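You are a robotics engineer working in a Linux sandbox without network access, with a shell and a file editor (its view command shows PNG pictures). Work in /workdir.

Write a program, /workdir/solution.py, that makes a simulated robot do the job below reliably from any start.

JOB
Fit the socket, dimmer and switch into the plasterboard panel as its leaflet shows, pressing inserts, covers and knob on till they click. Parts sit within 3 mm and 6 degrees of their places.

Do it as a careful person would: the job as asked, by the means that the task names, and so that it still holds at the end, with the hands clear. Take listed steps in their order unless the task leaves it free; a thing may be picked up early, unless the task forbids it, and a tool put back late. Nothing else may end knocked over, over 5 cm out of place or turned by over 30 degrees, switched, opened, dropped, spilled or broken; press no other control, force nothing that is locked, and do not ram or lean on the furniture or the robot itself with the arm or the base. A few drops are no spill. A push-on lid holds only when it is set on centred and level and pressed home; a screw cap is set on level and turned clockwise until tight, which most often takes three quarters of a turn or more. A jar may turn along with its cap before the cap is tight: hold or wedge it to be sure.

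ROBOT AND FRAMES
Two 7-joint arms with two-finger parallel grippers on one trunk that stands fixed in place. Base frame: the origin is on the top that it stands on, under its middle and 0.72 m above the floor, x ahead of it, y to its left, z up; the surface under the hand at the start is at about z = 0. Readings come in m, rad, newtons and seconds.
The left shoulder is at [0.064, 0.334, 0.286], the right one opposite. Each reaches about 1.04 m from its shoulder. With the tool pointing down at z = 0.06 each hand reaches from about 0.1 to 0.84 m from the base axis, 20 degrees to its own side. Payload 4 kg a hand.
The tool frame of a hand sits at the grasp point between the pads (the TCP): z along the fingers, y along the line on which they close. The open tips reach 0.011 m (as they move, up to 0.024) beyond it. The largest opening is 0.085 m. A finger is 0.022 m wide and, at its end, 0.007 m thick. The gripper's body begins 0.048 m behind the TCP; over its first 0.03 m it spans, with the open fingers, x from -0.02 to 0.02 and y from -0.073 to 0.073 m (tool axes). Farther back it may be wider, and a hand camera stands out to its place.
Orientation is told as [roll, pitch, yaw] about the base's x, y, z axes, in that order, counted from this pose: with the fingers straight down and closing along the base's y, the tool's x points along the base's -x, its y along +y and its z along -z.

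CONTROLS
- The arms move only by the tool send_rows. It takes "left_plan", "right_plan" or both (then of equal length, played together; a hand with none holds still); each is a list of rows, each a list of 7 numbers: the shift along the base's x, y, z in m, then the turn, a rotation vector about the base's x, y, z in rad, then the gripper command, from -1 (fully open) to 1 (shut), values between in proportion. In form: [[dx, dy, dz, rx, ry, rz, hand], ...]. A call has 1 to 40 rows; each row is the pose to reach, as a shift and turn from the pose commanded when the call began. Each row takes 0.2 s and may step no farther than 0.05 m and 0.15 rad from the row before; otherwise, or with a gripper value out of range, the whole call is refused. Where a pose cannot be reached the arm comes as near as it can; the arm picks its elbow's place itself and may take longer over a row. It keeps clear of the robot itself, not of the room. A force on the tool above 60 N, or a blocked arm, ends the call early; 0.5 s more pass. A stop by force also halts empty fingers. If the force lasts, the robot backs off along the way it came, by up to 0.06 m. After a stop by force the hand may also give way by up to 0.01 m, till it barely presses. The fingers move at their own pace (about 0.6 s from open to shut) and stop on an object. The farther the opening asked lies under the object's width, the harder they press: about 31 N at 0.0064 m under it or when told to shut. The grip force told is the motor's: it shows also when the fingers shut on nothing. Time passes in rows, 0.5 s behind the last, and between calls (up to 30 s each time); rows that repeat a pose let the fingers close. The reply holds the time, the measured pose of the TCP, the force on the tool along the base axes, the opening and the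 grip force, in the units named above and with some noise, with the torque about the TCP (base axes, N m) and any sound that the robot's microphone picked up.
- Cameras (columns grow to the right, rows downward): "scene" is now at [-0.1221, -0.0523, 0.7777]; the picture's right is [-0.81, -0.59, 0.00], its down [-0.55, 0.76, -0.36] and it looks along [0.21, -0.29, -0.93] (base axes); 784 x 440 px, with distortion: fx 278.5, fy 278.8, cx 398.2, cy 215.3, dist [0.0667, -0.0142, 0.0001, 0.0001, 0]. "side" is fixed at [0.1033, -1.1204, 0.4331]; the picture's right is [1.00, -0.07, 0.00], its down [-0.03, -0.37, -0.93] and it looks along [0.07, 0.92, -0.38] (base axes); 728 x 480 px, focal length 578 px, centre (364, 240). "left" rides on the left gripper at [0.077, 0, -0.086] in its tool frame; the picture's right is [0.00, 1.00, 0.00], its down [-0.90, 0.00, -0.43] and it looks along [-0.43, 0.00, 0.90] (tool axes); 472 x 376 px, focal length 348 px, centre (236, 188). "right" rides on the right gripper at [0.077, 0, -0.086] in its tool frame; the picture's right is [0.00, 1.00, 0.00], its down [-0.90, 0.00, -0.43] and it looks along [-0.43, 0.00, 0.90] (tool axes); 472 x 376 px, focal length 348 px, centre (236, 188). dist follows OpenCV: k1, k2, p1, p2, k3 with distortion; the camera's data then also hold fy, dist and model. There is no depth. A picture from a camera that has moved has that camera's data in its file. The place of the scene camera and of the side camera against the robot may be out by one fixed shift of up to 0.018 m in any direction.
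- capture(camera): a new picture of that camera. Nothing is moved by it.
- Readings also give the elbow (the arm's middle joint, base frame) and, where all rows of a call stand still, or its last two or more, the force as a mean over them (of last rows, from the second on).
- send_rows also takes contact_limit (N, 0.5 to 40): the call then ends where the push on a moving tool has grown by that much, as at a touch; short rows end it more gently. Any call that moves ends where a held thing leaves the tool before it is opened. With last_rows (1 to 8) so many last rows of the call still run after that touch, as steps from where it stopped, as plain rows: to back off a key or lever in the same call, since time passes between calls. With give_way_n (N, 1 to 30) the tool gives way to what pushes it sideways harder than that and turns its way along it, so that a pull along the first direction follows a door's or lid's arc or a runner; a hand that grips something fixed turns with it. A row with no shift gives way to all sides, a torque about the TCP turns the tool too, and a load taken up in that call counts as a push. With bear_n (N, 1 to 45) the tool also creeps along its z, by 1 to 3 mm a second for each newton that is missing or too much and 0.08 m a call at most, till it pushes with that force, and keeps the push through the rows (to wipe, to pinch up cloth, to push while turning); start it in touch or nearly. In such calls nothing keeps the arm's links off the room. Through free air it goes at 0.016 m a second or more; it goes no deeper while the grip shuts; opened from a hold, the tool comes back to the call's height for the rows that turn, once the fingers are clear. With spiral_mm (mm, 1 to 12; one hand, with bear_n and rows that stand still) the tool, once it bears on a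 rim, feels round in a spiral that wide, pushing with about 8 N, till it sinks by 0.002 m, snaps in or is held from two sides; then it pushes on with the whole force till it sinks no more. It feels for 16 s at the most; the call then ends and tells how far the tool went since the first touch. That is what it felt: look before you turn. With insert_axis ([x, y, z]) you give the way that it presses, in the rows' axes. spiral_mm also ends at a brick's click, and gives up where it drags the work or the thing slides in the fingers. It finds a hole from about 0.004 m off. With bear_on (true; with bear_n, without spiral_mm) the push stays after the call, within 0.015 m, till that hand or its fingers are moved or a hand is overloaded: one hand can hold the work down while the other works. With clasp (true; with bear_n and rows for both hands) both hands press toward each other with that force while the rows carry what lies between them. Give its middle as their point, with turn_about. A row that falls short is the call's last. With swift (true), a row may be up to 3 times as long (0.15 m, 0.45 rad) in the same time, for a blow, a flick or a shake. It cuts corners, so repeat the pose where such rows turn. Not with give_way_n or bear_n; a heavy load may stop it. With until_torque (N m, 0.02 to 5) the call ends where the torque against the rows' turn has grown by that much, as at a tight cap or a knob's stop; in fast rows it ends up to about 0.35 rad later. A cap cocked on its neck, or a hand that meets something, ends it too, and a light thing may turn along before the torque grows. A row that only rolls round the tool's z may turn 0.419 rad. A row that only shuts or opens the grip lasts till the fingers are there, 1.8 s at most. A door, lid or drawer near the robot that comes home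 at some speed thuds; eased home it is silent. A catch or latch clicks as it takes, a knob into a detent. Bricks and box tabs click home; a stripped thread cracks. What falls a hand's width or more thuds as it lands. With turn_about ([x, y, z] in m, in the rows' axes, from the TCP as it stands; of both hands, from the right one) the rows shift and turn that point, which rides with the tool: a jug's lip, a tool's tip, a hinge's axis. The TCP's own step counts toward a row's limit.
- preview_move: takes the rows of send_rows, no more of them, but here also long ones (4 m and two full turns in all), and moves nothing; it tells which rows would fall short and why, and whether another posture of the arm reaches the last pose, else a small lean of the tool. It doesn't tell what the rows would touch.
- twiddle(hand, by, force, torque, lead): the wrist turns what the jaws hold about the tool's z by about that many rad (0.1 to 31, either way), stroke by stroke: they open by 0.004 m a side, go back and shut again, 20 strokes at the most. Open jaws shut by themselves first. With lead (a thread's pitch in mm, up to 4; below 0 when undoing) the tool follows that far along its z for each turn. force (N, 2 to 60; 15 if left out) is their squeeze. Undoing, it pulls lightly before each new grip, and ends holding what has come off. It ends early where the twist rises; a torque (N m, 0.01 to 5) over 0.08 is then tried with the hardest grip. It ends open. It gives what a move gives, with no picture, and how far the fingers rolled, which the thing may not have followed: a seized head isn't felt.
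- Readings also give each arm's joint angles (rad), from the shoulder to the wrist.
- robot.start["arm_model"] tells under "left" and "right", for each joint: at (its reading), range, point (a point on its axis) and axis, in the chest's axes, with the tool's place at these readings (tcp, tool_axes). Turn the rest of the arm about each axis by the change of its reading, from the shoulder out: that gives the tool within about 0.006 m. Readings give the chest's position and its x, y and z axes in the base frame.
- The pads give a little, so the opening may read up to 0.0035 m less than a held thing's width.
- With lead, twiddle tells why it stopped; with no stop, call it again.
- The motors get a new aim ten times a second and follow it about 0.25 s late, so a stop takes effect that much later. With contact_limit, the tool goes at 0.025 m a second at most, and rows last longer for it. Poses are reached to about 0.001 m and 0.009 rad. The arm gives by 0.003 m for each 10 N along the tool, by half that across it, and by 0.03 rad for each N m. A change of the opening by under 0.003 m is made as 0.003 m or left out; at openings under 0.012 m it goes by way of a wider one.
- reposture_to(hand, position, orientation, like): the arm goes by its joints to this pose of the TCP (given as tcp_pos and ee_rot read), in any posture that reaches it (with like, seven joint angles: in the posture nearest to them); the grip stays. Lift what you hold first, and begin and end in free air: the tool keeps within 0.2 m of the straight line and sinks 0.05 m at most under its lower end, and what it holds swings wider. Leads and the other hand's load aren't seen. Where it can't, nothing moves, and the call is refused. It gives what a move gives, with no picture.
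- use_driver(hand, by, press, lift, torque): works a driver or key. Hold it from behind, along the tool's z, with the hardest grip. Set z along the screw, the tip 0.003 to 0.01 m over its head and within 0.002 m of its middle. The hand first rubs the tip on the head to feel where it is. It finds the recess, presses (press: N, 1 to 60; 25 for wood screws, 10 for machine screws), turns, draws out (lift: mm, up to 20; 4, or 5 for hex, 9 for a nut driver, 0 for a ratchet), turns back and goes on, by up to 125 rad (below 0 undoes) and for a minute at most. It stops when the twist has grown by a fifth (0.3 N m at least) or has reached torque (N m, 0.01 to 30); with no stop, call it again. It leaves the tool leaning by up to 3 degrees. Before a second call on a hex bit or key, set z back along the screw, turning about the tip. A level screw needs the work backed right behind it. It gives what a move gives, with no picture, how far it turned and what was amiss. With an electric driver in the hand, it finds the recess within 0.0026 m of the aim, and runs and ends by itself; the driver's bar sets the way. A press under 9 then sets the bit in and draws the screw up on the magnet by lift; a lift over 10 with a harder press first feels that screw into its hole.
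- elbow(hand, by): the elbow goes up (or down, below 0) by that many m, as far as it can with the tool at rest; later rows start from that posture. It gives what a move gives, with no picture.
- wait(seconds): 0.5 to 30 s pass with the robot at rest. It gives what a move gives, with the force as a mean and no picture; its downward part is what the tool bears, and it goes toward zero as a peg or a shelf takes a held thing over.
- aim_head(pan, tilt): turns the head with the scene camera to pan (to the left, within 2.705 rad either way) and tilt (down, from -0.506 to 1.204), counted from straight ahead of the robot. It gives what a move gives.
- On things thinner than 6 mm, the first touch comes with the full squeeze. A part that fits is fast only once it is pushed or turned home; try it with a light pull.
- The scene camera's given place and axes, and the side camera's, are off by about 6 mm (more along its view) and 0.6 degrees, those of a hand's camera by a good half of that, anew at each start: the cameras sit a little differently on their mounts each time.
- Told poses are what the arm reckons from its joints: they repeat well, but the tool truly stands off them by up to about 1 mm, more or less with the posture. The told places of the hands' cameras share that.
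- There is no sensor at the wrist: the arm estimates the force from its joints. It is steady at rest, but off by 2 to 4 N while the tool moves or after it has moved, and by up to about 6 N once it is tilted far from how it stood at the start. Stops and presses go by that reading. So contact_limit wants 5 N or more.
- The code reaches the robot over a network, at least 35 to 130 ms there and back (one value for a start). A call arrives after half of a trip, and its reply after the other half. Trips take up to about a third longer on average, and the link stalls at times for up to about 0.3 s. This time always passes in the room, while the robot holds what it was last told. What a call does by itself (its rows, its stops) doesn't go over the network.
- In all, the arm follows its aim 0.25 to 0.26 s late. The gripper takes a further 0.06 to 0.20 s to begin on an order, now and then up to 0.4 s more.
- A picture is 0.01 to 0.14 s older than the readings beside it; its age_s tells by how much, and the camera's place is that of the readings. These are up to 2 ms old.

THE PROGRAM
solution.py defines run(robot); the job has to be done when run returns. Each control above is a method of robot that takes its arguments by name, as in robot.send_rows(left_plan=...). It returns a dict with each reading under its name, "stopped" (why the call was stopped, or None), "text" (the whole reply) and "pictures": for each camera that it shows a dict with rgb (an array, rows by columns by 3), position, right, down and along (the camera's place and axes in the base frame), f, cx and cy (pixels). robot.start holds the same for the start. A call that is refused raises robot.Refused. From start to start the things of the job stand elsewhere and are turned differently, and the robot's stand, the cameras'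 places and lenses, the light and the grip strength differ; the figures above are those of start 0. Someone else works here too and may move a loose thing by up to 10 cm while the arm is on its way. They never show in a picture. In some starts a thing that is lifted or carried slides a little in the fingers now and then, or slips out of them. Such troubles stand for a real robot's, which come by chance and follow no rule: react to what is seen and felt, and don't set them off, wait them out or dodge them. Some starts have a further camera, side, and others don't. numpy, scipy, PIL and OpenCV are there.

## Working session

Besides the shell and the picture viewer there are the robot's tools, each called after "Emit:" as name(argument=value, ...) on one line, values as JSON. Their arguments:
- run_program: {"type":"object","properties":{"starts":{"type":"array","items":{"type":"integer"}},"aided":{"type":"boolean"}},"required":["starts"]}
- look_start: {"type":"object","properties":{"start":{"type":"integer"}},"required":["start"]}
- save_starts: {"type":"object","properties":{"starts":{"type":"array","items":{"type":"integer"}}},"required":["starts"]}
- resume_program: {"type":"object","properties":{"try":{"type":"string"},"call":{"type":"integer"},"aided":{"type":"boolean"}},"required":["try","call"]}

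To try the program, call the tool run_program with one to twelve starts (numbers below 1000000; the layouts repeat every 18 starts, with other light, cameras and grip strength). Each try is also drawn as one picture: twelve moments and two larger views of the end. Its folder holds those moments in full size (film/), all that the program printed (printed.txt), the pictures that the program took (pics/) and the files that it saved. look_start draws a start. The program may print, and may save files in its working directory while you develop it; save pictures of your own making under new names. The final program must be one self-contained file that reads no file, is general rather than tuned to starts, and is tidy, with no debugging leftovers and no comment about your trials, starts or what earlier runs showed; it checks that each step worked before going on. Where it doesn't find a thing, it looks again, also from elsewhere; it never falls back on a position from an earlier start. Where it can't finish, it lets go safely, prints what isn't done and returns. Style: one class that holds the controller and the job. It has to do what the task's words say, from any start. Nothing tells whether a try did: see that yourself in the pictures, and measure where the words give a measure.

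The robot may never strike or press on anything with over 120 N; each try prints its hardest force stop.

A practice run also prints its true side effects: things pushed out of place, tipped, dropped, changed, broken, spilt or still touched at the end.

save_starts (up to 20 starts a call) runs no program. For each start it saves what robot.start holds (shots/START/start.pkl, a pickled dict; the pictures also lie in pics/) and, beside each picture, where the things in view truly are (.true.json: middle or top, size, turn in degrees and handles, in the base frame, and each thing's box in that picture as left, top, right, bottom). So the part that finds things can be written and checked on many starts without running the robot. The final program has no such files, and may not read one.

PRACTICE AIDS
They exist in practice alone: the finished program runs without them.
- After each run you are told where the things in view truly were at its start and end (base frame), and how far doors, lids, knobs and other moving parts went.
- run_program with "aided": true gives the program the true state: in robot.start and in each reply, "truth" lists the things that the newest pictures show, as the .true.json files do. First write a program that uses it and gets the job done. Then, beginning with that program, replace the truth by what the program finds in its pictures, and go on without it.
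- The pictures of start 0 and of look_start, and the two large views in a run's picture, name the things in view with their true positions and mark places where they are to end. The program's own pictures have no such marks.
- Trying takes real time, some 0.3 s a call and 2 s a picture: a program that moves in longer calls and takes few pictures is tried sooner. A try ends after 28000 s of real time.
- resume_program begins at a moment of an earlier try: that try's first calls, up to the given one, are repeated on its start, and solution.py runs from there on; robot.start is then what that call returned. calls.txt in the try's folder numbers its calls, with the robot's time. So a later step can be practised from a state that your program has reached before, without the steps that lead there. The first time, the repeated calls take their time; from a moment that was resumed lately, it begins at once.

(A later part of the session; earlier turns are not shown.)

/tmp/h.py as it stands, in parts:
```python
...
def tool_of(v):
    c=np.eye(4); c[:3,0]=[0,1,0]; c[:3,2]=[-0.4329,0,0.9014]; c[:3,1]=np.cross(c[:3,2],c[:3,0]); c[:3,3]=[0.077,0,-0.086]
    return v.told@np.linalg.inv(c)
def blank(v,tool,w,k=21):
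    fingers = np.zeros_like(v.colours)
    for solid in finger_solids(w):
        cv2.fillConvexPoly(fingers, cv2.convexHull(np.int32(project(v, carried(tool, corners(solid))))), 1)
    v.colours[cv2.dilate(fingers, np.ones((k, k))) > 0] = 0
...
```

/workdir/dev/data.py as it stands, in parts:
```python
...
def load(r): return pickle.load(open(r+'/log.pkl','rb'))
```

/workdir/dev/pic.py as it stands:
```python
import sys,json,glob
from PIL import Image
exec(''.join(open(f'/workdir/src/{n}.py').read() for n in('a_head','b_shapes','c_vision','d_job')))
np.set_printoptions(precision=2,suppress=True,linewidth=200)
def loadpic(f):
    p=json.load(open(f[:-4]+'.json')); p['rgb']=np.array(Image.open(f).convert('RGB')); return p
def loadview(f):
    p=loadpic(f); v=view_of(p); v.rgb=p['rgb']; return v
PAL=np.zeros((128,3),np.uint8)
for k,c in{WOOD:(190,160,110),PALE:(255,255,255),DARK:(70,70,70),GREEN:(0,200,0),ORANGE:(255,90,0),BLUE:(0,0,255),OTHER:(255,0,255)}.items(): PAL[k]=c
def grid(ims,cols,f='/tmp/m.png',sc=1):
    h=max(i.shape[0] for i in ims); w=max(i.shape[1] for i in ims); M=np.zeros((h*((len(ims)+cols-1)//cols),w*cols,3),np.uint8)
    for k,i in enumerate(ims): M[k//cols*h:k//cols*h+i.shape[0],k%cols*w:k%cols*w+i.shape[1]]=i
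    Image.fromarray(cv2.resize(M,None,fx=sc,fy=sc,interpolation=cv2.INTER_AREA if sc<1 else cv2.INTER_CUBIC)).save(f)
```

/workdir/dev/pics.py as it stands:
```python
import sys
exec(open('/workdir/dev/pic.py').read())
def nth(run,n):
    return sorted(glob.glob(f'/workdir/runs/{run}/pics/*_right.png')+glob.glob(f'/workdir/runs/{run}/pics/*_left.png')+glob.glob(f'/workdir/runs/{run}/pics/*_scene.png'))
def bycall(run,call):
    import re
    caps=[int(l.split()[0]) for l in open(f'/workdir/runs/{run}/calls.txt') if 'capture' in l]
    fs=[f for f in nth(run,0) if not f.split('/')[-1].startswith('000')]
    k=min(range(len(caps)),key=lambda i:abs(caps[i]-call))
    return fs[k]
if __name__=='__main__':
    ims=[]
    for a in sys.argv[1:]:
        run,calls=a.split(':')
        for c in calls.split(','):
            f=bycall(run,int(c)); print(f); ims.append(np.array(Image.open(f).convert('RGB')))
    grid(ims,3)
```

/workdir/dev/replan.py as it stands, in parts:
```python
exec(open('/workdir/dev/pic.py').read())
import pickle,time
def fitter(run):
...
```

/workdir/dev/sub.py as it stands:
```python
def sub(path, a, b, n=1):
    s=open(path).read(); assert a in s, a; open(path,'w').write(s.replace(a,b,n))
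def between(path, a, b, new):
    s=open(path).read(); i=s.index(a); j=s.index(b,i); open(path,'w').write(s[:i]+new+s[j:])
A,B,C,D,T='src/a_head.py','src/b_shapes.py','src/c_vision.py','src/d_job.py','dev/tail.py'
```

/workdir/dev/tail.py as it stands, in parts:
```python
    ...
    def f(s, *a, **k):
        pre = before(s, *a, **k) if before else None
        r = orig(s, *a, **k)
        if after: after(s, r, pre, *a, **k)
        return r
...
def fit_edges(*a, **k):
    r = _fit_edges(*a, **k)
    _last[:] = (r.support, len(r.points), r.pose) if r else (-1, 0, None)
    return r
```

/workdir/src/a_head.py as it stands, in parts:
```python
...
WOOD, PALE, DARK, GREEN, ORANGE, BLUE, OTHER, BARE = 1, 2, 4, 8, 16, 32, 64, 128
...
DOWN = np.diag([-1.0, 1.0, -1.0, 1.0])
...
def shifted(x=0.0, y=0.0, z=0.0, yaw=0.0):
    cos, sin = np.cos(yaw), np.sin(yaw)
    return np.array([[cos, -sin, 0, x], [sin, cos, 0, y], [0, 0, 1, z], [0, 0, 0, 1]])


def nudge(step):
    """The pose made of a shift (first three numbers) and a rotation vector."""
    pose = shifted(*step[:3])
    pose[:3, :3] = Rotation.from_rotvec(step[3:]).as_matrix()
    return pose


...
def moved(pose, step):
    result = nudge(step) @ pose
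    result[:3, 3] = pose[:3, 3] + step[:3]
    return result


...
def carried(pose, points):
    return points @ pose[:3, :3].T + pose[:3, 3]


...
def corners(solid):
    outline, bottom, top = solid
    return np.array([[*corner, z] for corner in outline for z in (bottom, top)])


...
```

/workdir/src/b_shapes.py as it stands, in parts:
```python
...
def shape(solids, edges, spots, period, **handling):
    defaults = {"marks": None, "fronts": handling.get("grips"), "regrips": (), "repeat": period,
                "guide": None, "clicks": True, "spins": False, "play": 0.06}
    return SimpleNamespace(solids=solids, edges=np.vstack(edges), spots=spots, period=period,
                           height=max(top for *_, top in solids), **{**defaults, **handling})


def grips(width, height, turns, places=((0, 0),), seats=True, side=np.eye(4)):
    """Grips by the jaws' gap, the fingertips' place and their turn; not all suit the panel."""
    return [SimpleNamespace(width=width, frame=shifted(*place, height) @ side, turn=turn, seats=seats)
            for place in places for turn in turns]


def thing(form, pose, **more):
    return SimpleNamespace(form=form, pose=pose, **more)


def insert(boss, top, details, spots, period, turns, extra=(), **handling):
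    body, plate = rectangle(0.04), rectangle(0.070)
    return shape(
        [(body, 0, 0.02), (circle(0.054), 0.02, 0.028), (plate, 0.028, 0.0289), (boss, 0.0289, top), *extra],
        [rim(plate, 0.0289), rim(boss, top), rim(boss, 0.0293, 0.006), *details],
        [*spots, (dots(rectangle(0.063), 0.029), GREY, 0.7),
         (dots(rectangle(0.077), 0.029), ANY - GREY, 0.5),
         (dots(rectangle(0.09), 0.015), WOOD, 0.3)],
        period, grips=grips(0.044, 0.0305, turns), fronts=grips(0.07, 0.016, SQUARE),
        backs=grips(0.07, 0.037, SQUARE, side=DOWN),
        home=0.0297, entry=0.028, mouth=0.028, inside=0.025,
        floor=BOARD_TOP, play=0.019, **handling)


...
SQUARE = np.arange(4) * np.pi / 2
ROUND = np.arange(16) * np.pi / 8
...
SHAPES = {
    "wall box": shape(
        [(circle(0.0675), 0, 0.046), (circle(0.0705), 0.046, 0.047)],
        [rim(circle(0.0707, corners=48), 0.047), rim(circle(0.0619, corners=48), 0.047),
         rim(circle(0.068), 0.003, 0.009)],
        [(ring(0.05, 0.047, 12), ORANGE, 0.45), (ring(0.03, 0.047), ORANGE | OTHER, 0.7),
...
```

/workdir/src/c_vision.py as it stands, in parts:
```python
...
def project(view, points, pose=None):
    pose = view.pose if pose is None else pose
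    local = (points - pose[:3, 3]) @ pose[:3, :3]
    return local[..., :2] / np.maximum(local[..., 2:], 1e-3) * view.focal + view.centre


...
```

View /workdir/runs/028_start9/film.png

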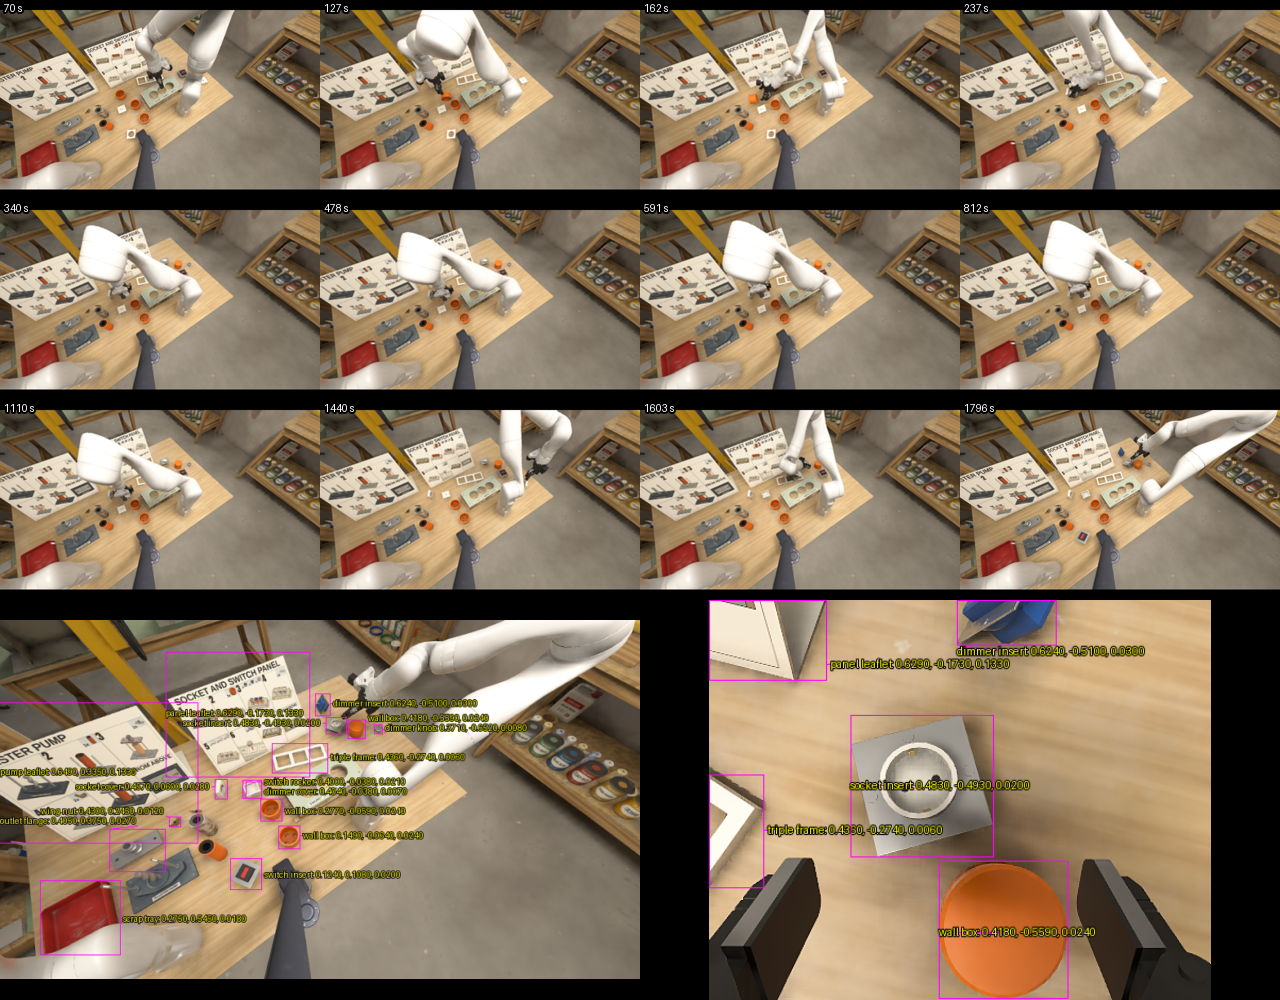

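```bash
cd /workdir && grep "travel\|^turn" runs/028_start9/log.txt | cut -c1-170 | head -42; echo ...; grep -v "infeasible\|contact_limit" runs/028_start9/log.txt | cut -c1-170 | tail -62 | grep -v "travel.*0.15, 0.0\|^$" | head -60; python - <<'E'
exec(open('dev/pic.py').read())
import pickle
rec=pickle.load(open('runs/028_start9/rec.pkl','rb'))
fs=sorted(glob.glob('runs/028_start9/pics/*_right.png'),key=lambda f:int(f.split('/')[-1].split('_')[0]))
print(len(rec),len(fs),[r[0] for r in rec][::4])
grid([np.array(Image.open(f).convert('RGB'))[40:290,110:360] for f in fs[1:]],8,sc=0.75)
E
```

```text
turn wall box 0.36 0.92 -> 0.00
  travel #5 [389.3 -65.   93.3] -111.0 [0.24, 0.14, -0.0, 1.06, 0.92, 0.0] j [ 0.5  0.8  0.6  2.5 -2.   1.3  3.1]
  travel #9 [349.3 -18.5  78.7] -21.0 [0.4, 1.28, 0.04, 1.5, -0.65, 0.0] j [1.8 0.8 0.8 2.1 0.3 0.5 1.3]
  travel #15 [375.5 -25.6 156.9] 120.0 [0.44, 0.77, 0.18, -1.81, 0.0, 0.0] j [ 1.6  0.9  1.4  1.8 -0.9  1.3 -1. ]
  travel #18 [328.5 -57.8 142.9] -150.0 [0.25, 0.93, 0.14, -0.41, 0.45, 0.0] j [ 1.7  0.3  0.9  2.4 -0.9  0.2  0.5]
  travel #21 [376.6 -33.6 156.9] -105.0 [0.43, 0.75, 0.18, 0.56, 0.0, 0.0] j [ 1.3  0.6  0.8  1.8 -0.5  1.   1. ]
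  travel #24 [396.5 -99.3 133.2] -75.0 [0.39, 0.16, 0.1, 1.67, 0.6, 0.0] j [ 0.3  0.5  0.1  2.  -0.9  0.9  2.4]
turn wall box 1.44 -1.38 -> 0.00
  travel #27 [403.7 -39.4 115.7] -21.0 [0.48, 0.59, 0.13, 2.18, 0.19, -0.0] j [ 0.7  0.6  0.1  1.7 -0.3  1.   2.4]
  travel #31 [400.8  37.8  81.9] -111.0 [0.45, 0.77, 0.1, 0.43, 0.19, -0.0] j [ 1.1  0.7  0.5  1.8 -0.7  0.6  1. ]
turn wall box 0.32 -0.69 -> -1.00
  travel #36 [380.7 -14.7  87.4] -111.0 [0.25, 0.37, -0.0, 0.83, 0.88, -0.0] j [-0.4  1.3 -1.3  2.5 -0.5 -0.8  1.7]
  travel #43 [ 429.5 -553.    75.1] -156.0 [0.57, -0.25, 0.03, 0.67, -0.69, -0.0] j [-0.3  0.9 -0.   1.4  0.4  1.4  0.5]
  travel #48 [ 423.5 -555.2  145.2] 30.0 [0.43, -0.55, 0.17, -2.06, 0.0, 0.0] j [-0.1  0.5  0.7  1.8 -0.4  0.9 -1.7]
  travel #51 [ 379.5 -517.2  131.2] 135.0 [0.24, -0.39, 0.12, -0.4, 0.45, 0.0] j [ 0.   0.3  0.5  2.5  0.4  0.  -0.7]
  travel #54 [ 415.3 -557.4  145.2] 180.0 [0.42, -0.57, 0.17, 0.57, 0.0, 0.0] j [-0.9  0.5 -0.4  1.8  0.2  0.9  0.3]
  travel #57 [ 347.3 -557.4  121.4] 180.0 [0.25, -1.11, 0.09, 1.11, 0.6, 0.0] j [-1.8  0.6 -1.   2.4  0.   0.   1. ]
turn socket cover 0.34 -0.69 -> 0.00
  travel #60 [160.   33.8  78.5] 151.0 [0.38, 0.78, 0.03, -1.28, -0.69, -0.0] j [ 0.3  0.8 -0.7  2.1 -0.3  0.6 -1.1]
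  travel #67 [445.9  41.3  70.1] -119.0 [0.32, 0.54, -0.02, 0.52, 0.88, -0.0] j [ 0.6  0.8  0.   2.3  0.6 -0.9 -0.1]
  travel #73 [456.3  64.4 149.1] 90.0 [0.56, 0.78, 0.17, -2.35, 0.0, 0.0] j [ 0.7  0.7 -0.1  1.3  0.1  1.1 -2.4]
  travel #76 [393.6  23.8 125.4] -150.0 [0.32, 0.97, 0.1, -0.45, 0.6, 0.0] j [ 0.9  0.5 -0.   2.2  1.9  0.3 -2.3]
  travel #79 [436.2  25.2 142.4] -120.0 [0.43, 0.7, 0.15, 0.35, 0.3, 0.0] j [ 1.2  0.6  0.7  1.8  2.3 -0.7 -2.1]
  travel #82 [420.1  -2.6 125.4] -120.0 [0.32, 0.57, 0.1, 0.47, 0.6, 0.0] j [ 0.8  0.5  0.3  2.2  1.3 -0.4 -1. ]
turn socket cover 1.40 -1.38 -> 0.00
  travel #85 [443.7  37.3 110.8] -119.0 [0.48, 0.73, 0.13, 0.34, 0.19, 0.0] j [ 1.2  0.7  0.8  1.7  2.4 -0.8 -2.2]
  travel #93 [449.7  48.1  77. ] -119.0 [0.49, 0.74, 0.1, 0.33, 0.19, -0.0] j [ 1.4  1.2  1.4  1.7  1.8 -1.3 -1.8]
turn dimmer cover 1.48 -0.12 -> 1.00
  travel #100 [ 177.7 -635.1   91.6] 167.9 [0.35, -1.12, 0.11, 0.91, -0.11, -0.0] j [-0.3  0.8  1.3  2.2  2.3 -1.  -1.2]
  travel #108 [397.4 -37.3  57.1] -12.1 [0.43, 0.78, 0.08, 2.15, -0.12, -0.0] j [ 1.3  0.8  0.8  1.9  2.4 -0.7 -0.3]
turn dimmer cover 1.25 -0.12 -> 1.00
  travel #115 [390.2 -35.8  91.6] -12.1 [0.42, 0.8, 0.11, 2.13, -0.12, 0.0] j [ 1.4  0.7  0.9  1.9  2.5 -0.8 -0.4]
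  travel #120 [397.4 -37.3  57.1] -12.1 [0.43, 0.78, 0.08, 2.15, -0.12, -0.0] j [ 1.3  0.8  0.8  1.9  2.4 -0.7 -0.3]
turn dimmer cover 1.25 -0.12 -> 1.00
  travel #127 [390.2 -35.8  91.6] -12.1 [0.42, 0.8, 0.11, 2.13, -0.12, 0.0] j [ 1.4  0.7  0.9  1.9  2.5 -0.8 -0.4]
  travel #131 [397.4 -37.3  57.1] -12.1 [0.43, 0.78, 0.08, 2.15, -0.12, -0.0] j [ 1.3  0.8  0.8  1.9  2.4 -0.7 -0.3]
turn dimmer cover 1.25 -0.12 -> 1.00
  travel #138 [390.2 -35.8  91.6] -12.1 [0.42, 0.8, 0.11, 2.13, -0.12, 0.0] j [ 1.4  0.7  0.9  1.9  2.5 -0.8 -0.4]
  travel #145 [397.4 -37.3  57.1] -12.1 [0.43, 0.78, 0.08, 2.15, -0.12, -0.0] j [ 1.3  0.8  0.8  1.9  2.4 -0.7 -0.3]
turn dimmer cover 1.25 -0.12 -> 1.00
  travel #152 [390.2 -35.8  91.6] -12.1 [0.42, 0.8, 0.11, 2.13, -0.12, 0.0] j [ 1.4  0.7  0.9  1.9  2.5 -0.8 -0.4]
  travel #159 [397.4 -37.3  57.1] -12.1 [0.43, 0.78, 0.08, 2.15, -0.12, -0.0] j [ 1.3  0.8  0.8  1.9  2.4 -0.7 -0.3]
...
  travel #621 [397.4 -37.3  57.1] -12.1 [0.43, 0.78, 0.08, 2.15, -0.12, -0.0] j [ 1.3  0.8  0.8  1.9  2.4 -0.7 -0.3]
turn dimmer cover 1.25 -0.12 -> 1.00
  travel #628 [390.2 -35.8  91.6] -12.1 [0.42, 0.8, 0.11, 2.13, -0.12, 0.0] j [ 1.4  0.7  0.9  1.9  2.5 -0.8 -0.4]
  travel #635 [397.4 -37.3  57.1] -12.1 [0.43, 0.78, 0.08, 2.15, -0.12, -0.0] j [ 1.3  0.8  0.8  1.9  2.4 -0.7 -0.3]
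turn dimmer cover 1.25 -0.12 -> 1.00
  travel #642 [390.2 -35.8  91.6] -12.1 [0.42, 0.8, 0.11, 2.13, -0.12, 0.0] j [ 1.4  0.7  0.9  1.9  2.5 -0.8 -0.4]
  travel #649 [397.4 -37.3  57.1] -12.1 [0.43, 0.78, 0.08, 2.15, -0.12, -0.0] j [ 1.3  0.8  0.8  1.9  2.4 -0.7 -0.3]
turn dimmer cover 1.25 -0.12 -> 1.00
  travel #656 [390.2 -35.8  91.6] -12.1 [0.42, 0.8, 0.11, 2.13, -0.12, 0.0] j [ 1.4  0.7  0.9  1.9  2.5 -0.8 -0.4]
  travel #660 [397.4 -37.3  57.1] -12.1 [0.43, 0.78, 0.08, 2.15, -0.12, -0.0] j [ 1.3  0.8  0.8  1.9  2.4 -0.7 -0.3]
turn dimmer cover 1.25 -0.12 -> 1.00
  travel #667 [390.2 -35.8  91.6] -12.1 [0.42, 0.8, 0.11, 2.13, -0.12, 0.0] j [ 1.4  0.7  0.9  1.9  2.5 -0.8 -0.4]
   #672 t=1383 {} z=101.8 tip=76.3 F [0.6, 0.8, 0.6] w 0.0 the held thing left the tool; the comman 
  RECOVER #672 pic 12  w 0.0 [397.7 -36.9 101.8] -12.5 sup 0.00 RuntimeError: it slipped out of the fingers
turn switch rocker 0.64 0.69 -> 0.00
  travel #677 [302.2 -14.8  78.5] -98.0 [0.25, 0.51, 0.03, 0.92, 0.69, -0.0] j [ 1.   0.7  0.7  2.5  1.2 -1.  -0.3]
  travel #681 [ 135.9 -592.1   70.1] -143.0 [0.29, -0.42, -0.02, 1.06, -0.88, 0.0] j [ 0.4  1.3  1.3  2.4  2.4 -0.6 -1.1]
  travel #696 [ 114.4 -605.   149.1] 180.0 [0.28, -1.38, 0.17, 1.38, 0.0, 0.0] j [-0.3  0.7  1.6  2.3  2.4 -1.1 -0.8]
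turn switch rocker 1.50 -1.38 -> 0.00
  travel #700 [ 139.5 -589.4  110.8] 37.0 [0.26, -1.06, 0.13, -1.44, 0.19, 0.0] j [-0.1  1.3  2.   2.4  2.1 -1.5 -3. ]
  travel #706 [ 401.4 -118.7   77. ] -53.0 [0.41, 0.41, 0.1, 1.81, 0.19, 0.0] j [ 1.2  0.9  1.2  2.   2.  -1.2 -0.3]
turn switch rocker 0.72 0.92 -> -1.00
  travel #713 [359.4 -63.   95. ] -53.0 [0.46, 1.15, 0.06, 1.07, -0.65, 0.0] j [ 1.8  1.   1.1  1.8  2.8 -0.9 -1.6]
  travel #720 [397.5 -53.5  53.8] -98.0 [0.3, 0.11, -0.04, 1.32, 0.92, 0.0] j [ 0.6  1.   0.7  2.3  1.3 -1.5 -0.1]
  travel #726 [397.5 -34.  128.7] 120.0 [0.45, 0.72, 0.15, -1.77, 0.0, 0.0] j [ 0.3  0.6 -0.6  1.8  0.4  0.9 -2.1]
  travel #729 [329.8 -56.5 104.9] -165.0 [0.25, 1.15, 0.07, -0.89, 0.6, 0.0] j [ 0.8  0.5 -0.4  2.5  1.8  0.7 -2.6]
  travel #732 [398.5 -42.1 128.7] -105.0 [0.44, 0.7, 0.15, 0.6, 0.0, 0.0] j [ 0.   0.8 -1.1  1.8  0.9  1.1 -0.1]
  travel #735 [ 418.4 -107.7  104.9] -75.0 [0.41, 0.13, 0.07, 1.7, 0.6, 0.0] j [-0.6  1.3 -1.5  1.9  0.9  0.9  0.7]
  RECOVER #736 pic 20  w 0.0853 [ 418.1 -107.3  104.9] -74.8 sup 0.00 RuntimeError: no plan 7.8
turn socket insert 1.43 0.12 -> 1.00
  travel #740 [ 513.7 -490.1   97.7] -105.7 [0.48, -0.41, 0.12, 1.71, 0.11, 0.0] j [-1.1  1.2 -1.4  1.6  1.1  1.3  0.8]
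  travel #747 [ 533.  -479.6   63.2] 164.3 [0.46, -0.31, 0.08, 0.04, 0.12, 0.0] j [-0.9  1.  -1.1  1.8  1.1  1.  -0.8]
turn socket insert 0.36 0.69 -> 0.00
  travel #752 [ 485.1 -466.2   85.5] 164.3 [0.25, -0.34, 0.04, 0.07, 0.69, 0.0] j [-1.1  0.9 -1.1  2.5  2.4  1.  -2.1]
  travel #760 [ 450.4 -436.8   75.2] -60.7 [0.29, 0.35, -0.01, 1.73, -0.88, 0.0] j [-0.3  1.1 -1.   2.4  1.8  1.7  0.1]
  travel #766 [ 460.1 -446.4  156.7] 60.0 [0.42, -0.28, 0.18, -1.81, 0.0, 0.0] j [-0.6  0.5 -0.4  1.8  0.2  0.9 -2. ]
  travel #769 [ 408.7 -421.7  142.7] 150.0 [0.23, -0.1, 0.14, -0.42, 0.45, 0.0] j [-0.4  0.2 -0.4  2.4  1.3  0.3 -1.7]
  travel #772 [ 453.7 -451.3  156.7] -165.0 [0.41, -0.3, 0.18, 0.56, 0.0, 0.0] j [-1.   0.7 -1.1  1.8  0.7  1.1 -0.1]
  travel #775 [ 406.8 -501.3  132.9] -135.0 [0.37, -0.92, 0.1, 1.71, 0.6, 0.0] j [-1.7  1.2 -1.5  2.1  0.8  0.8  0.7]
turn switch insert 1.42 -0.12 -> 1.00
  travel #779 [ 313.5 -541.5   97.7] 79.4 [0.35, -0.78, 0.12, -0.97, -0.12, 0.0] j [-1.4  0.6 -0.8  2.1  0.5  0.7 -1.5]
  travel #786 [195.   32.4  63.2] 169.4 [0.39, 1.13, 0.08, -1.31, -0.12, 0.0] j [ 0.5  0.8 -0.9  2.   0.8  0.8 -2.1]
turn switch insert 0.36 -0.81 -> 0.00
  travel #791 [250.5  21.9  80.1] 169.4 [0.51, 0.65, 0.01, -0.83, -0.8, 0.0] j [ 0.1  1.3 -1.2  1.6  0.4  1.2 -1.4]
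  travel #798 [162.   52.2  76.5] -55.6 [0.3, 0.74, 0.01, 1.43, 0.77, 0.0] j [-0.1  1.6 -1.6  2.3  1.6  0.8 -0.1]
  travel #803 [149.3  67.5 156.7] 150.0 [0.41, 1.35, 0.18, -1.87, 0.0, 0.0] j [ 0.6  0.9 -1.4  1.8  0.9  1.2 -2.7]
  travel #806 [167.8  10.3 142.7] -75.0 [0.25, 0.97, 0.14, 0.86, 0.45, 0.0] j [ 0.1  1.2 -1.9  2.4  1.4  1.2 -0.7]
  travel #812 [215.7  29.1 132.9] -30.0 [0.41, 0.72, 0.1, 1.89, 0.6, 0.0] j [ 0.   1.6 -1.9  1.9  1.1  1.4  0.6]
turn dimmer insert 1.38 -0.23 -> 1.00
  travel #815 [ 163.8 -520.2   97.3] 151.3 [0.28, -0.93, 0.11, 0.43, -0.23, 0.0] j [-1.8  1.3 -1.7  2.3  1.   1.6 -1. ]
  travel #822 [ 158.1 -602.6   64.1] -163.7 [0.3, -0.99, 0.08, 1.27, -0.23, 0.0] j [-1.8  1.3 -1.6  2.3  1.3  1.7 -0.2]
turn dimmer insert 0.31 -0.92 -> 0.00
  travel #827 [ 216.5 -585.6   73.8] -163.7 [0.44, -0.44, -0.02, 0.73, -0.92, 0.0] j [-1.   1.1 -0.9  1.9  1.   1.7 -0.2]
  travel #832 [ 497.  -504.6   77.7] 151.3 [0.29, -0.3, 0.04, -0.2, 0.65, 0.0] j [-0.9  0.8 -0.8  2.4  2.3  0.8 -2.3]
  travel #837 [ 505.3 -504.1  156.7] 60.0 [0.48, -0.37, 0.18, -1.72, 0.0, 0.0] j [-0.8  0.7 -0.8  1.6  0.5  1.1 -2.2]
  travel #840 [ 452.  -456.8  132.9] 135.0 [0.27, -0.01, 0.1, -0.77, 0.6, 0.0] j [-0.6  0.5 -0.7  2.4  1.7  0.7 -2.3]
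  travel #843 [ 498.9 -509.1  156.7] -165.0 [0.47, -0.39, 0.18, 0.65, 0.0, 0.0] j [-1.   0.9 -1.2  1.6  0.8  1.2 -0. ]
  travel #846 [ 433.2 -526.7  132.9] -165.0 [0.32, -0.87, 0.1, 1.13, 0.6, 0.0] j [-1.7  0.9 -1.3  2.2  1.1  0.4 -0. ]
32 33 ['wall box', 'wall box', 'socket cover', 'switch rocker', 'switch rocker', 'socket insert', 'switch insert', 'dimmer insert']
```

View /tmp/m.png

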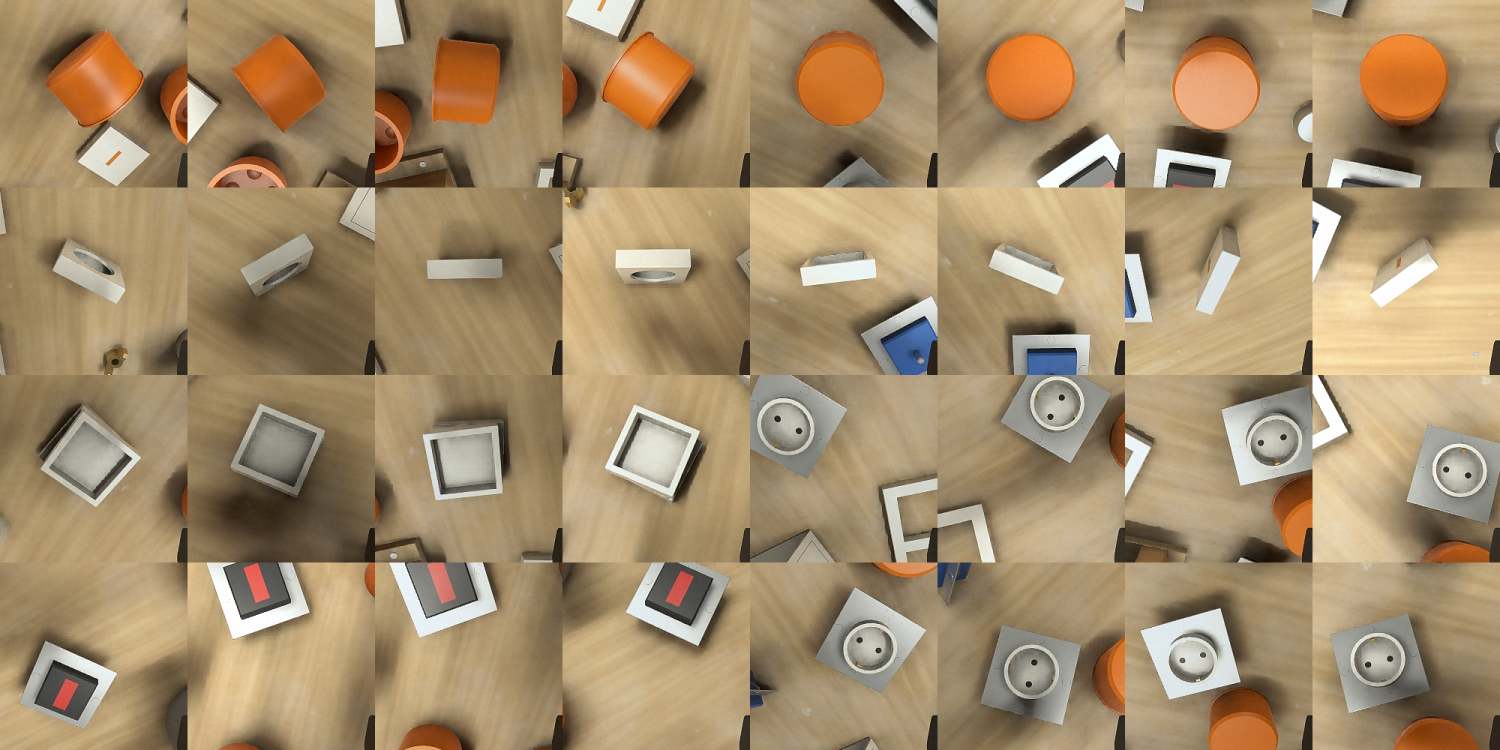

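```bash
cd /workdir && python - <<'E'
exec(open('dev/sub.py').read())
s=open(C).read()
s=s.rstrip('\n')+'''


def painted(view, form, pose):
    """The mask of the pixels that a thing covers."""
    mask = np.zeros_like(view.colours)
    for solid in form.solids:
        outline = np.int32(np.rint(project(view, carried(pose, corners(solid)))))
        cv2.fillConvexPoly(mask, cv2.convexHull(outline), 1)
    return mask


def tumbled(views, form, middle):
    """The fit of a thing that lies anyhow with its middle near a point, from views of it.

    Many poses are moved till they cover the views' novel pixels; the edges then decide.
    """
    random = np.random.default_rng(0)
    lift = shifted(z=-form.height / 2)

    def cover(pose):
        return sum(cv2.mean(view.novelty * painted(view, form, pose @ lift))[0] for view in views)

    def refined(pose):
        for size in (1.0, 0.4):
            spread = size * np.array([0.002, 0.002, 0.002, 0.05, 0.05, 0.05 if form.period else 1e-4])
            supports = []
            for view in views:
                fit = fit_edges(view, form, pose, spread, pose @ np.linalg.inv(lift), view.screens)
                if fit:
                    pose = fit.pose
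                    supports.append(fit.support)
        return thing(form, pose, merit=np.mean(supports) if len(supports) > 1 else 0, view=None)

    poses = [shifted(*middle, yaw) @ nudge([0, 0, 0, 0, tilt, 0])
             for tilt in (0, form.lying, np.pi) for yaw in ROUND]
    for width, count in ((1.0, 32), (0.7, 20), (0.5, 12), (0.3, 8), (0.2, 5)):
        for _ in range(30):
            steps = width * random.normal(size=(len(poses), 6)) * (0.005, 0.005, 0.005, 0.1, 0.1, 0.1)
            poses = [max(pose, moved(pose, step), key=cover) for pose, step in zip(poses, steps)]
        poses = sorted(poses, key=cover)[-count:]
    return max((refined(pose @ flip @ shifted(yaw=spin) @ lift) for pose in poses for flip in (np.eye(4), DOWN)
                for spin in SQUARE[:1 + (form.marks is not None)]), key=lambda part: part.merit)
'''
open(C,'w').write(s)
sub(B,'"regrips": (), "repeat": period,','"regrips": (), "lying": np.pi / 2, "repeat": period,')
sub(B,'''        backs=grips(0.07, 0.037, SQUARE, side=DOWN),''','''        backs=grips(0.07, 0.037, SQUARE, side=DOWN), lying=1.08,''')
E
cat > /tmp/f.py <<'E'
exec(open('/tmp/h.py').read().split("if __name__")[0])
import time
def pics(run): return sorted(glob.glob(f'runs/{run}/pics/*_right.png'),key=lambda f:int(f.split('/')[-1].split('_')[0]))
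def views_of(run,src,idx):
    st=pickle.load(open(f'runs/{src}/state.pkl','rb')); out=[]
    for f in [pics(run)[i] for i in idx]:
        v=loadview(f); v.pose=v.told@st['mount']; blank(v,tool_of(v),0.085); v.screens=[]
        c=v.colours
        v.novelty=np.select([c==0,c&(BARE|GREEN)>0,c&WOOD>0],[0,-1,-0.2],1).astype(np.float32); out.append(v)
    return out
def overlay(v,form,pose,sc=3,r=70):
    im=cv2.resize(v.rgb,None,fx=sc,fy=sc,interpolation=cv2.INTER_CUBIC)
    for o,b,t in form.solids:
        for z in (b,t): cv2.polylines(im,[np.int32((project(v,carried(pose,np.c_[o,np.full(len(o),z)]))+.5)*sc)],True,(0,255,0),1)
    c=np.int32(project(v,carried(pose,np.array([0,0,form.height/2]))))
    c=np.clip(c,r,[472-r,376-r]); return im[(c[1]-r)*sc:(c[1]+r)*sc,(c[0]-r)*sc:(c[0]+r)*sc]
if __name__=='__main__':
    vs=views_of('026_start9','021_start9',[-3,-2,-1]); form=SHAPES['socket insert']
    t=time.time(); p=tumbled(vs,form,(0.45,-0.56,0.025)); print(time.time()-t,p.merit,p.pose,np.arccos(p.pose[2,2]))
    ims=[overlay(v,form,p.pose) for v in vs]
    vs=views_of('028_start9','021_start9',[17,18,19,20]); form=SHAPES['switch rocker']
    t=time.time(); p=tumbled(vs,form,(0.4,-0.04,0.02)); print(time.time()-t,p.merit,p.pose,np.arccos(p.pose[2,2]))
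    ims+=[overlay(v,form,p.pose) for v in vs[:3]]
    grid(ims,3)
E
python /tmp/f.py
```

```text
Traceback (most recent call last):
  File "/tmp/f.py", line 1, in <module>
    exec(open('/tmp/h.py').read().split("if __name__")[0])
    ~~~~^^^^^^^^^^^^^^^^^^^^^^^^^^^^^^^^^^^^^^^^^^^^^^^^^^
  File "<string>", line 2
    exec(open('dev/pics.py').read().split("
                                          ^
SyntaxError: unterminated string literal (detected at line 2)
```

View /tmp/m.png

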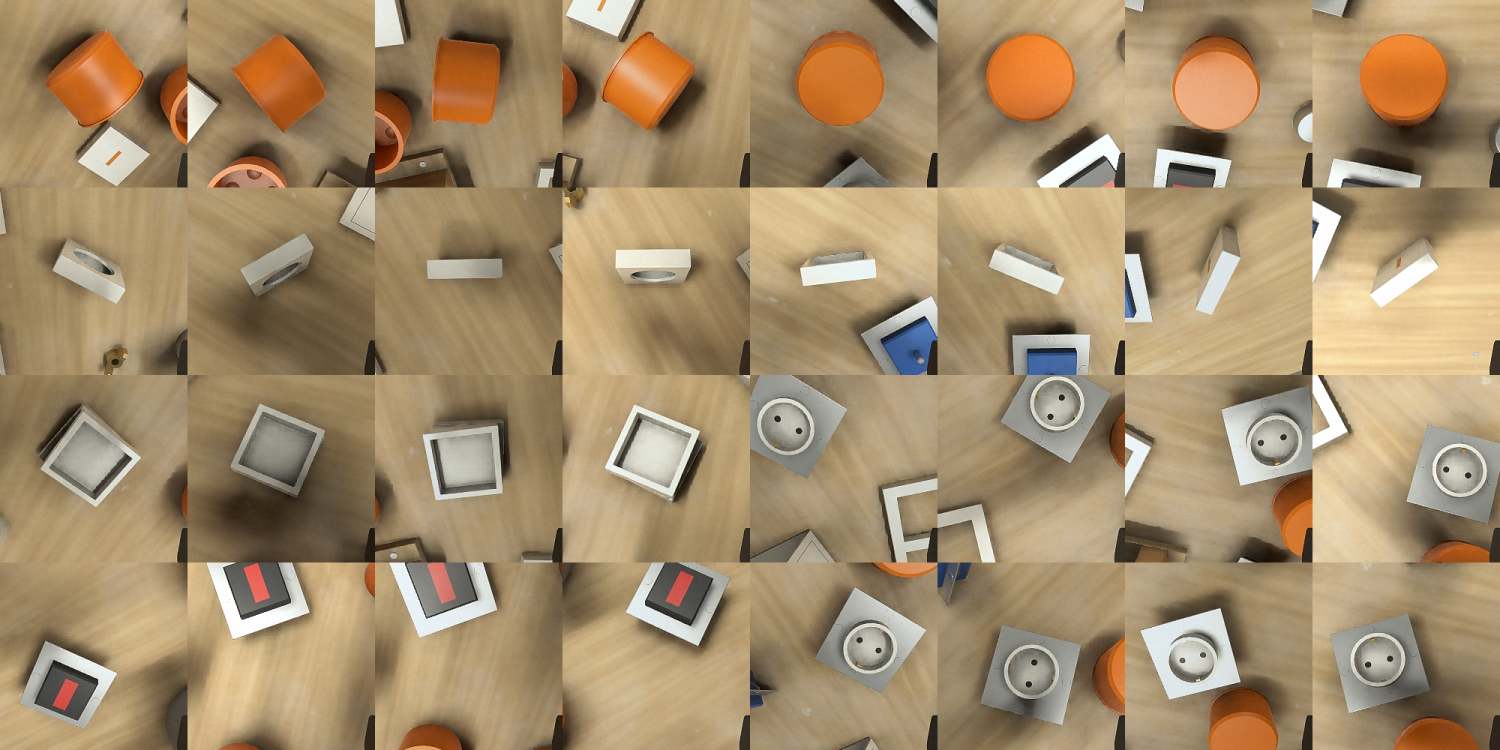

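```bash
cd /workdir && python - <<'E'
s=open('/tmp/h.py').read(); i=s.index("import pickle"); j=s.index("if __name__=='__main__'")
h="exec(open('/workdir/dev/pic.py').read())\n"+s[i:j]
f=open('/tmp/f.py').read(); k=f.index("if __name__=='__main__'")
open('dev/h.py','w').write(h+f[f.index('import time'):k])
open('/tmp/f.py','w').write("exec(open('dev/h.py').read())\n"+f[k:])
E
python /tmp/f.py
```

```text
12.469305515289307 0.9722625383002742 [[-0.49 -0.45  0.75  0.43]
 [ 0.87 -0.26  0.42 -0.57]
 [ 0.    0.86  0.52  0.02]
 [ 0.    0.    0.    1.  ]] 1.0293066158704347
8.856789350509644 0.940891472868217 [[-0.99  0.14  0.01  0.4 ]
 [ 0.14  0.99 -0.   -0.04]
 [-0.01 -0.   -1.    0.03]
 [ 0.    0.    0.    1.  ]] 3.130897236785265
```

View /tmp/m.png

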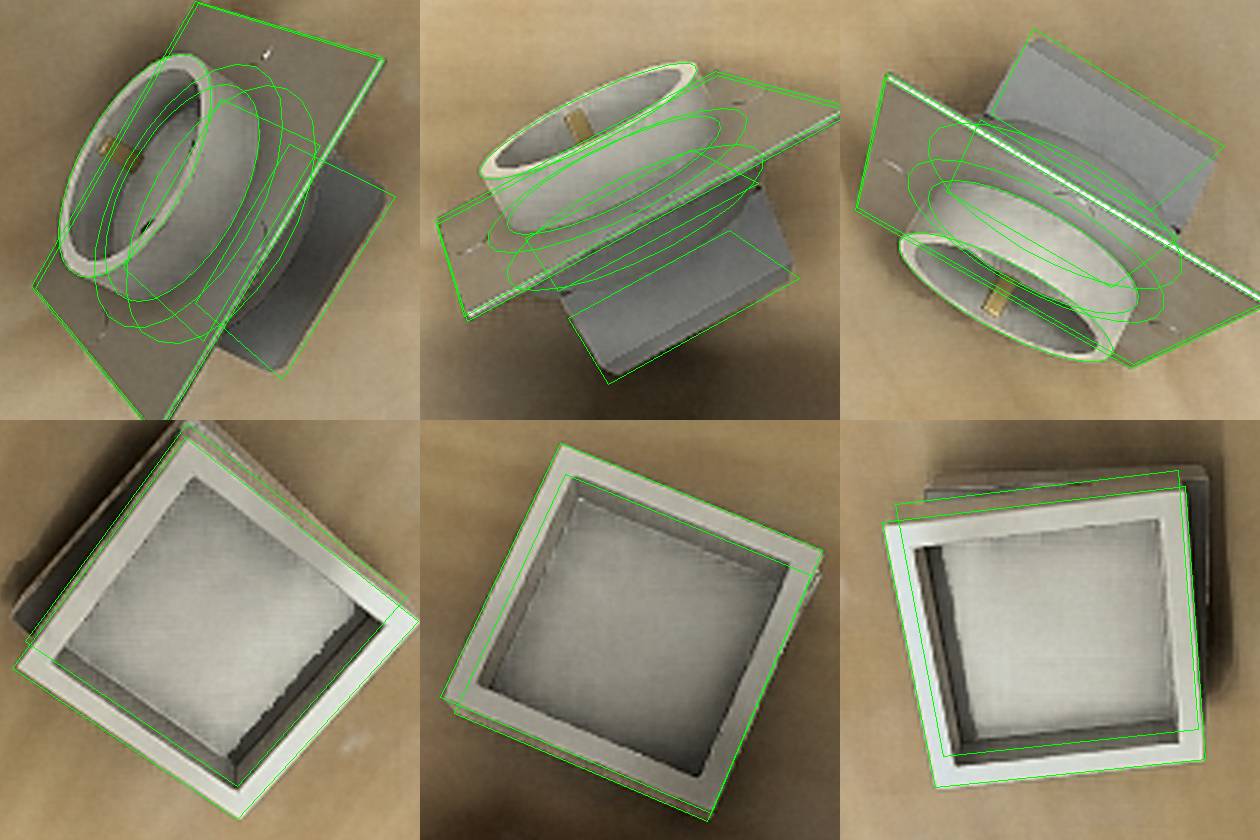

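```bash
cd /workdir && for r in 024_start10 024_start13 024_start17 021_start5; do grep travel runs/$r/log.txt | head -4 | cut -c1-150; done; python - <<'E'
import pickle,numpy as np
st=pickle.load(open('shots/18/start.pkl','rb'))
for h in('left','right'):
    m=st['arm_model'][h]; print(h,{k:np.round(v,2).tolist() for k,v in m.items() if k in('at','range')})
E
```

```text
  travel #1 [340.6 522.  326.3] -145.6 [0.34, 0.6, 0.35, 0.0, 0.0] j [ 0.2  0.1  0.9  1.7 -0.1  1.4  0.1]
  travel #2 [ 340.6 -522.   326.3] 145.6 [0.34, -0.6, 0.35, 0.0, 0.0] j [-0.5  0.1  0.1  1.7 -0.   1.3  0. ]
  travel #5 [ 473.2 -284.3  334.8] 180.0 [0.32, 0.14, 0.34, -0.14, 0.3] j [-0.1  0.1 -0.3  1.8  0.1  1.  -0.2]
  travel #8 [379.1 -88.9 334.8] 180.0 [0.33, 0.81, 0.34, -0.81, 0.3] j [ 0.3  0.1 -0.5  1.7  0.3  1.1 -0.9]
  travel #1 [340.6 522.  326.1] -145.6 [0.34, 0.6, 0.35, 0.0, 0.0] j [ 0.3  0.1  1.1  1.7 -0.1  1.4  0.1]
  travel #2 [ 340.6 -522.   326.1] 145.6 [0.34, -0.6, 0.35, 0.0, 0.0] j [-0.1  0.1  0.5  1.7 -0.   1.4  0.1]
  travel #5 [ 485.3 -276.9  334.8] 180.0 [0.34, 0.16, 0.34, -0.16, 0.3] j [ 0.3  0.1  0.2  1.7  0.   1.  -0.2]
  travel #8 [392.3 -89.8 334.8] -165.0 [0.33, 0.73, 0.34, -0.46, 0.3] j [ 0.6  0.1 -0.1  1.8  0.2  1.1 -0.5]
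  travel #1 [340.6 522.  326.2] -145.6 [0.34, 0.6, 0.35, 0.0, 0.0] j [-0.2  0.1  0.4  1.7 -0.   1.3  0. ]
  travel #2 [ 340.6 -522.   326.2] 145.6 [0.34, -0.6, 0.35, 0.0, 0.0] j [-0.5  0.1  0.2  1.7 -0.   1.3  0. ]
  travel #5 [589.2 103.4 334.8] 150.0 [0.48, -0.38, 0.34, -0.14, 0.3] j [ 0.4  0.4 -0.   1.3 -0.   1.2  0.2]
  travel #8 [491.9 291.  334.8] 165.0 [0.34, -0.04, 0.34, -0.22, 0.3] j [ 0.1  0.1  0.1  1.7 -0.1  1.   0.3]
  travel #1 [340.6 522.  326.2] -145.6 [0.34, 0.6, 0.35, 0.0, 0.0] j [ 0.3  0.1  1.1  1.7 -0.1  1.4  0.1]
  travel #2 [ 340.6 -522.   326.2] 145.6 [0.34, -0.6, 0.35, 0.0, 0.0] j [-0.2  0.1  0.4  1.7 -0.   1.4  0. ]
  travel #5 [ 488.9 -291.3  334.8] 180.0 [0.34, 0.11, 0.34, -0.11, 0.3] j [ 0.2  0.1  0.1  1.7  0.   1.  -0.1]
  travel #8 [394.8 -95.9 334.8] 180.0 [0.34, 0.77, 0.34, -0.77, 0.3] j [ 0.6  0.1 -0.2  1.7  0.2  1.1 -0.9]
left {'at': [0.69, 0.66, -0.27, 0.75, 0.17, 1.75, 2.27], 'range': [[-3.05, 3.05], [-2.2, 2.2], [-3.05, 3.05], [0.03, 2.53], [-3.05, 3.05], [-2.04, 2.04], [-3.05, 3.05]]}
right {'at': [-0.3, 0.36, 0.45, 1.46, -0.16, 1.36, -2.39], 'range': [[-3.05, 3.05], [-2.2, 2.2], [-3.05, 3.05], [0.03, 2.53], [-3.05, 3.05], [-2.04, 2.04], [-3.05, 3.05]]}
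```

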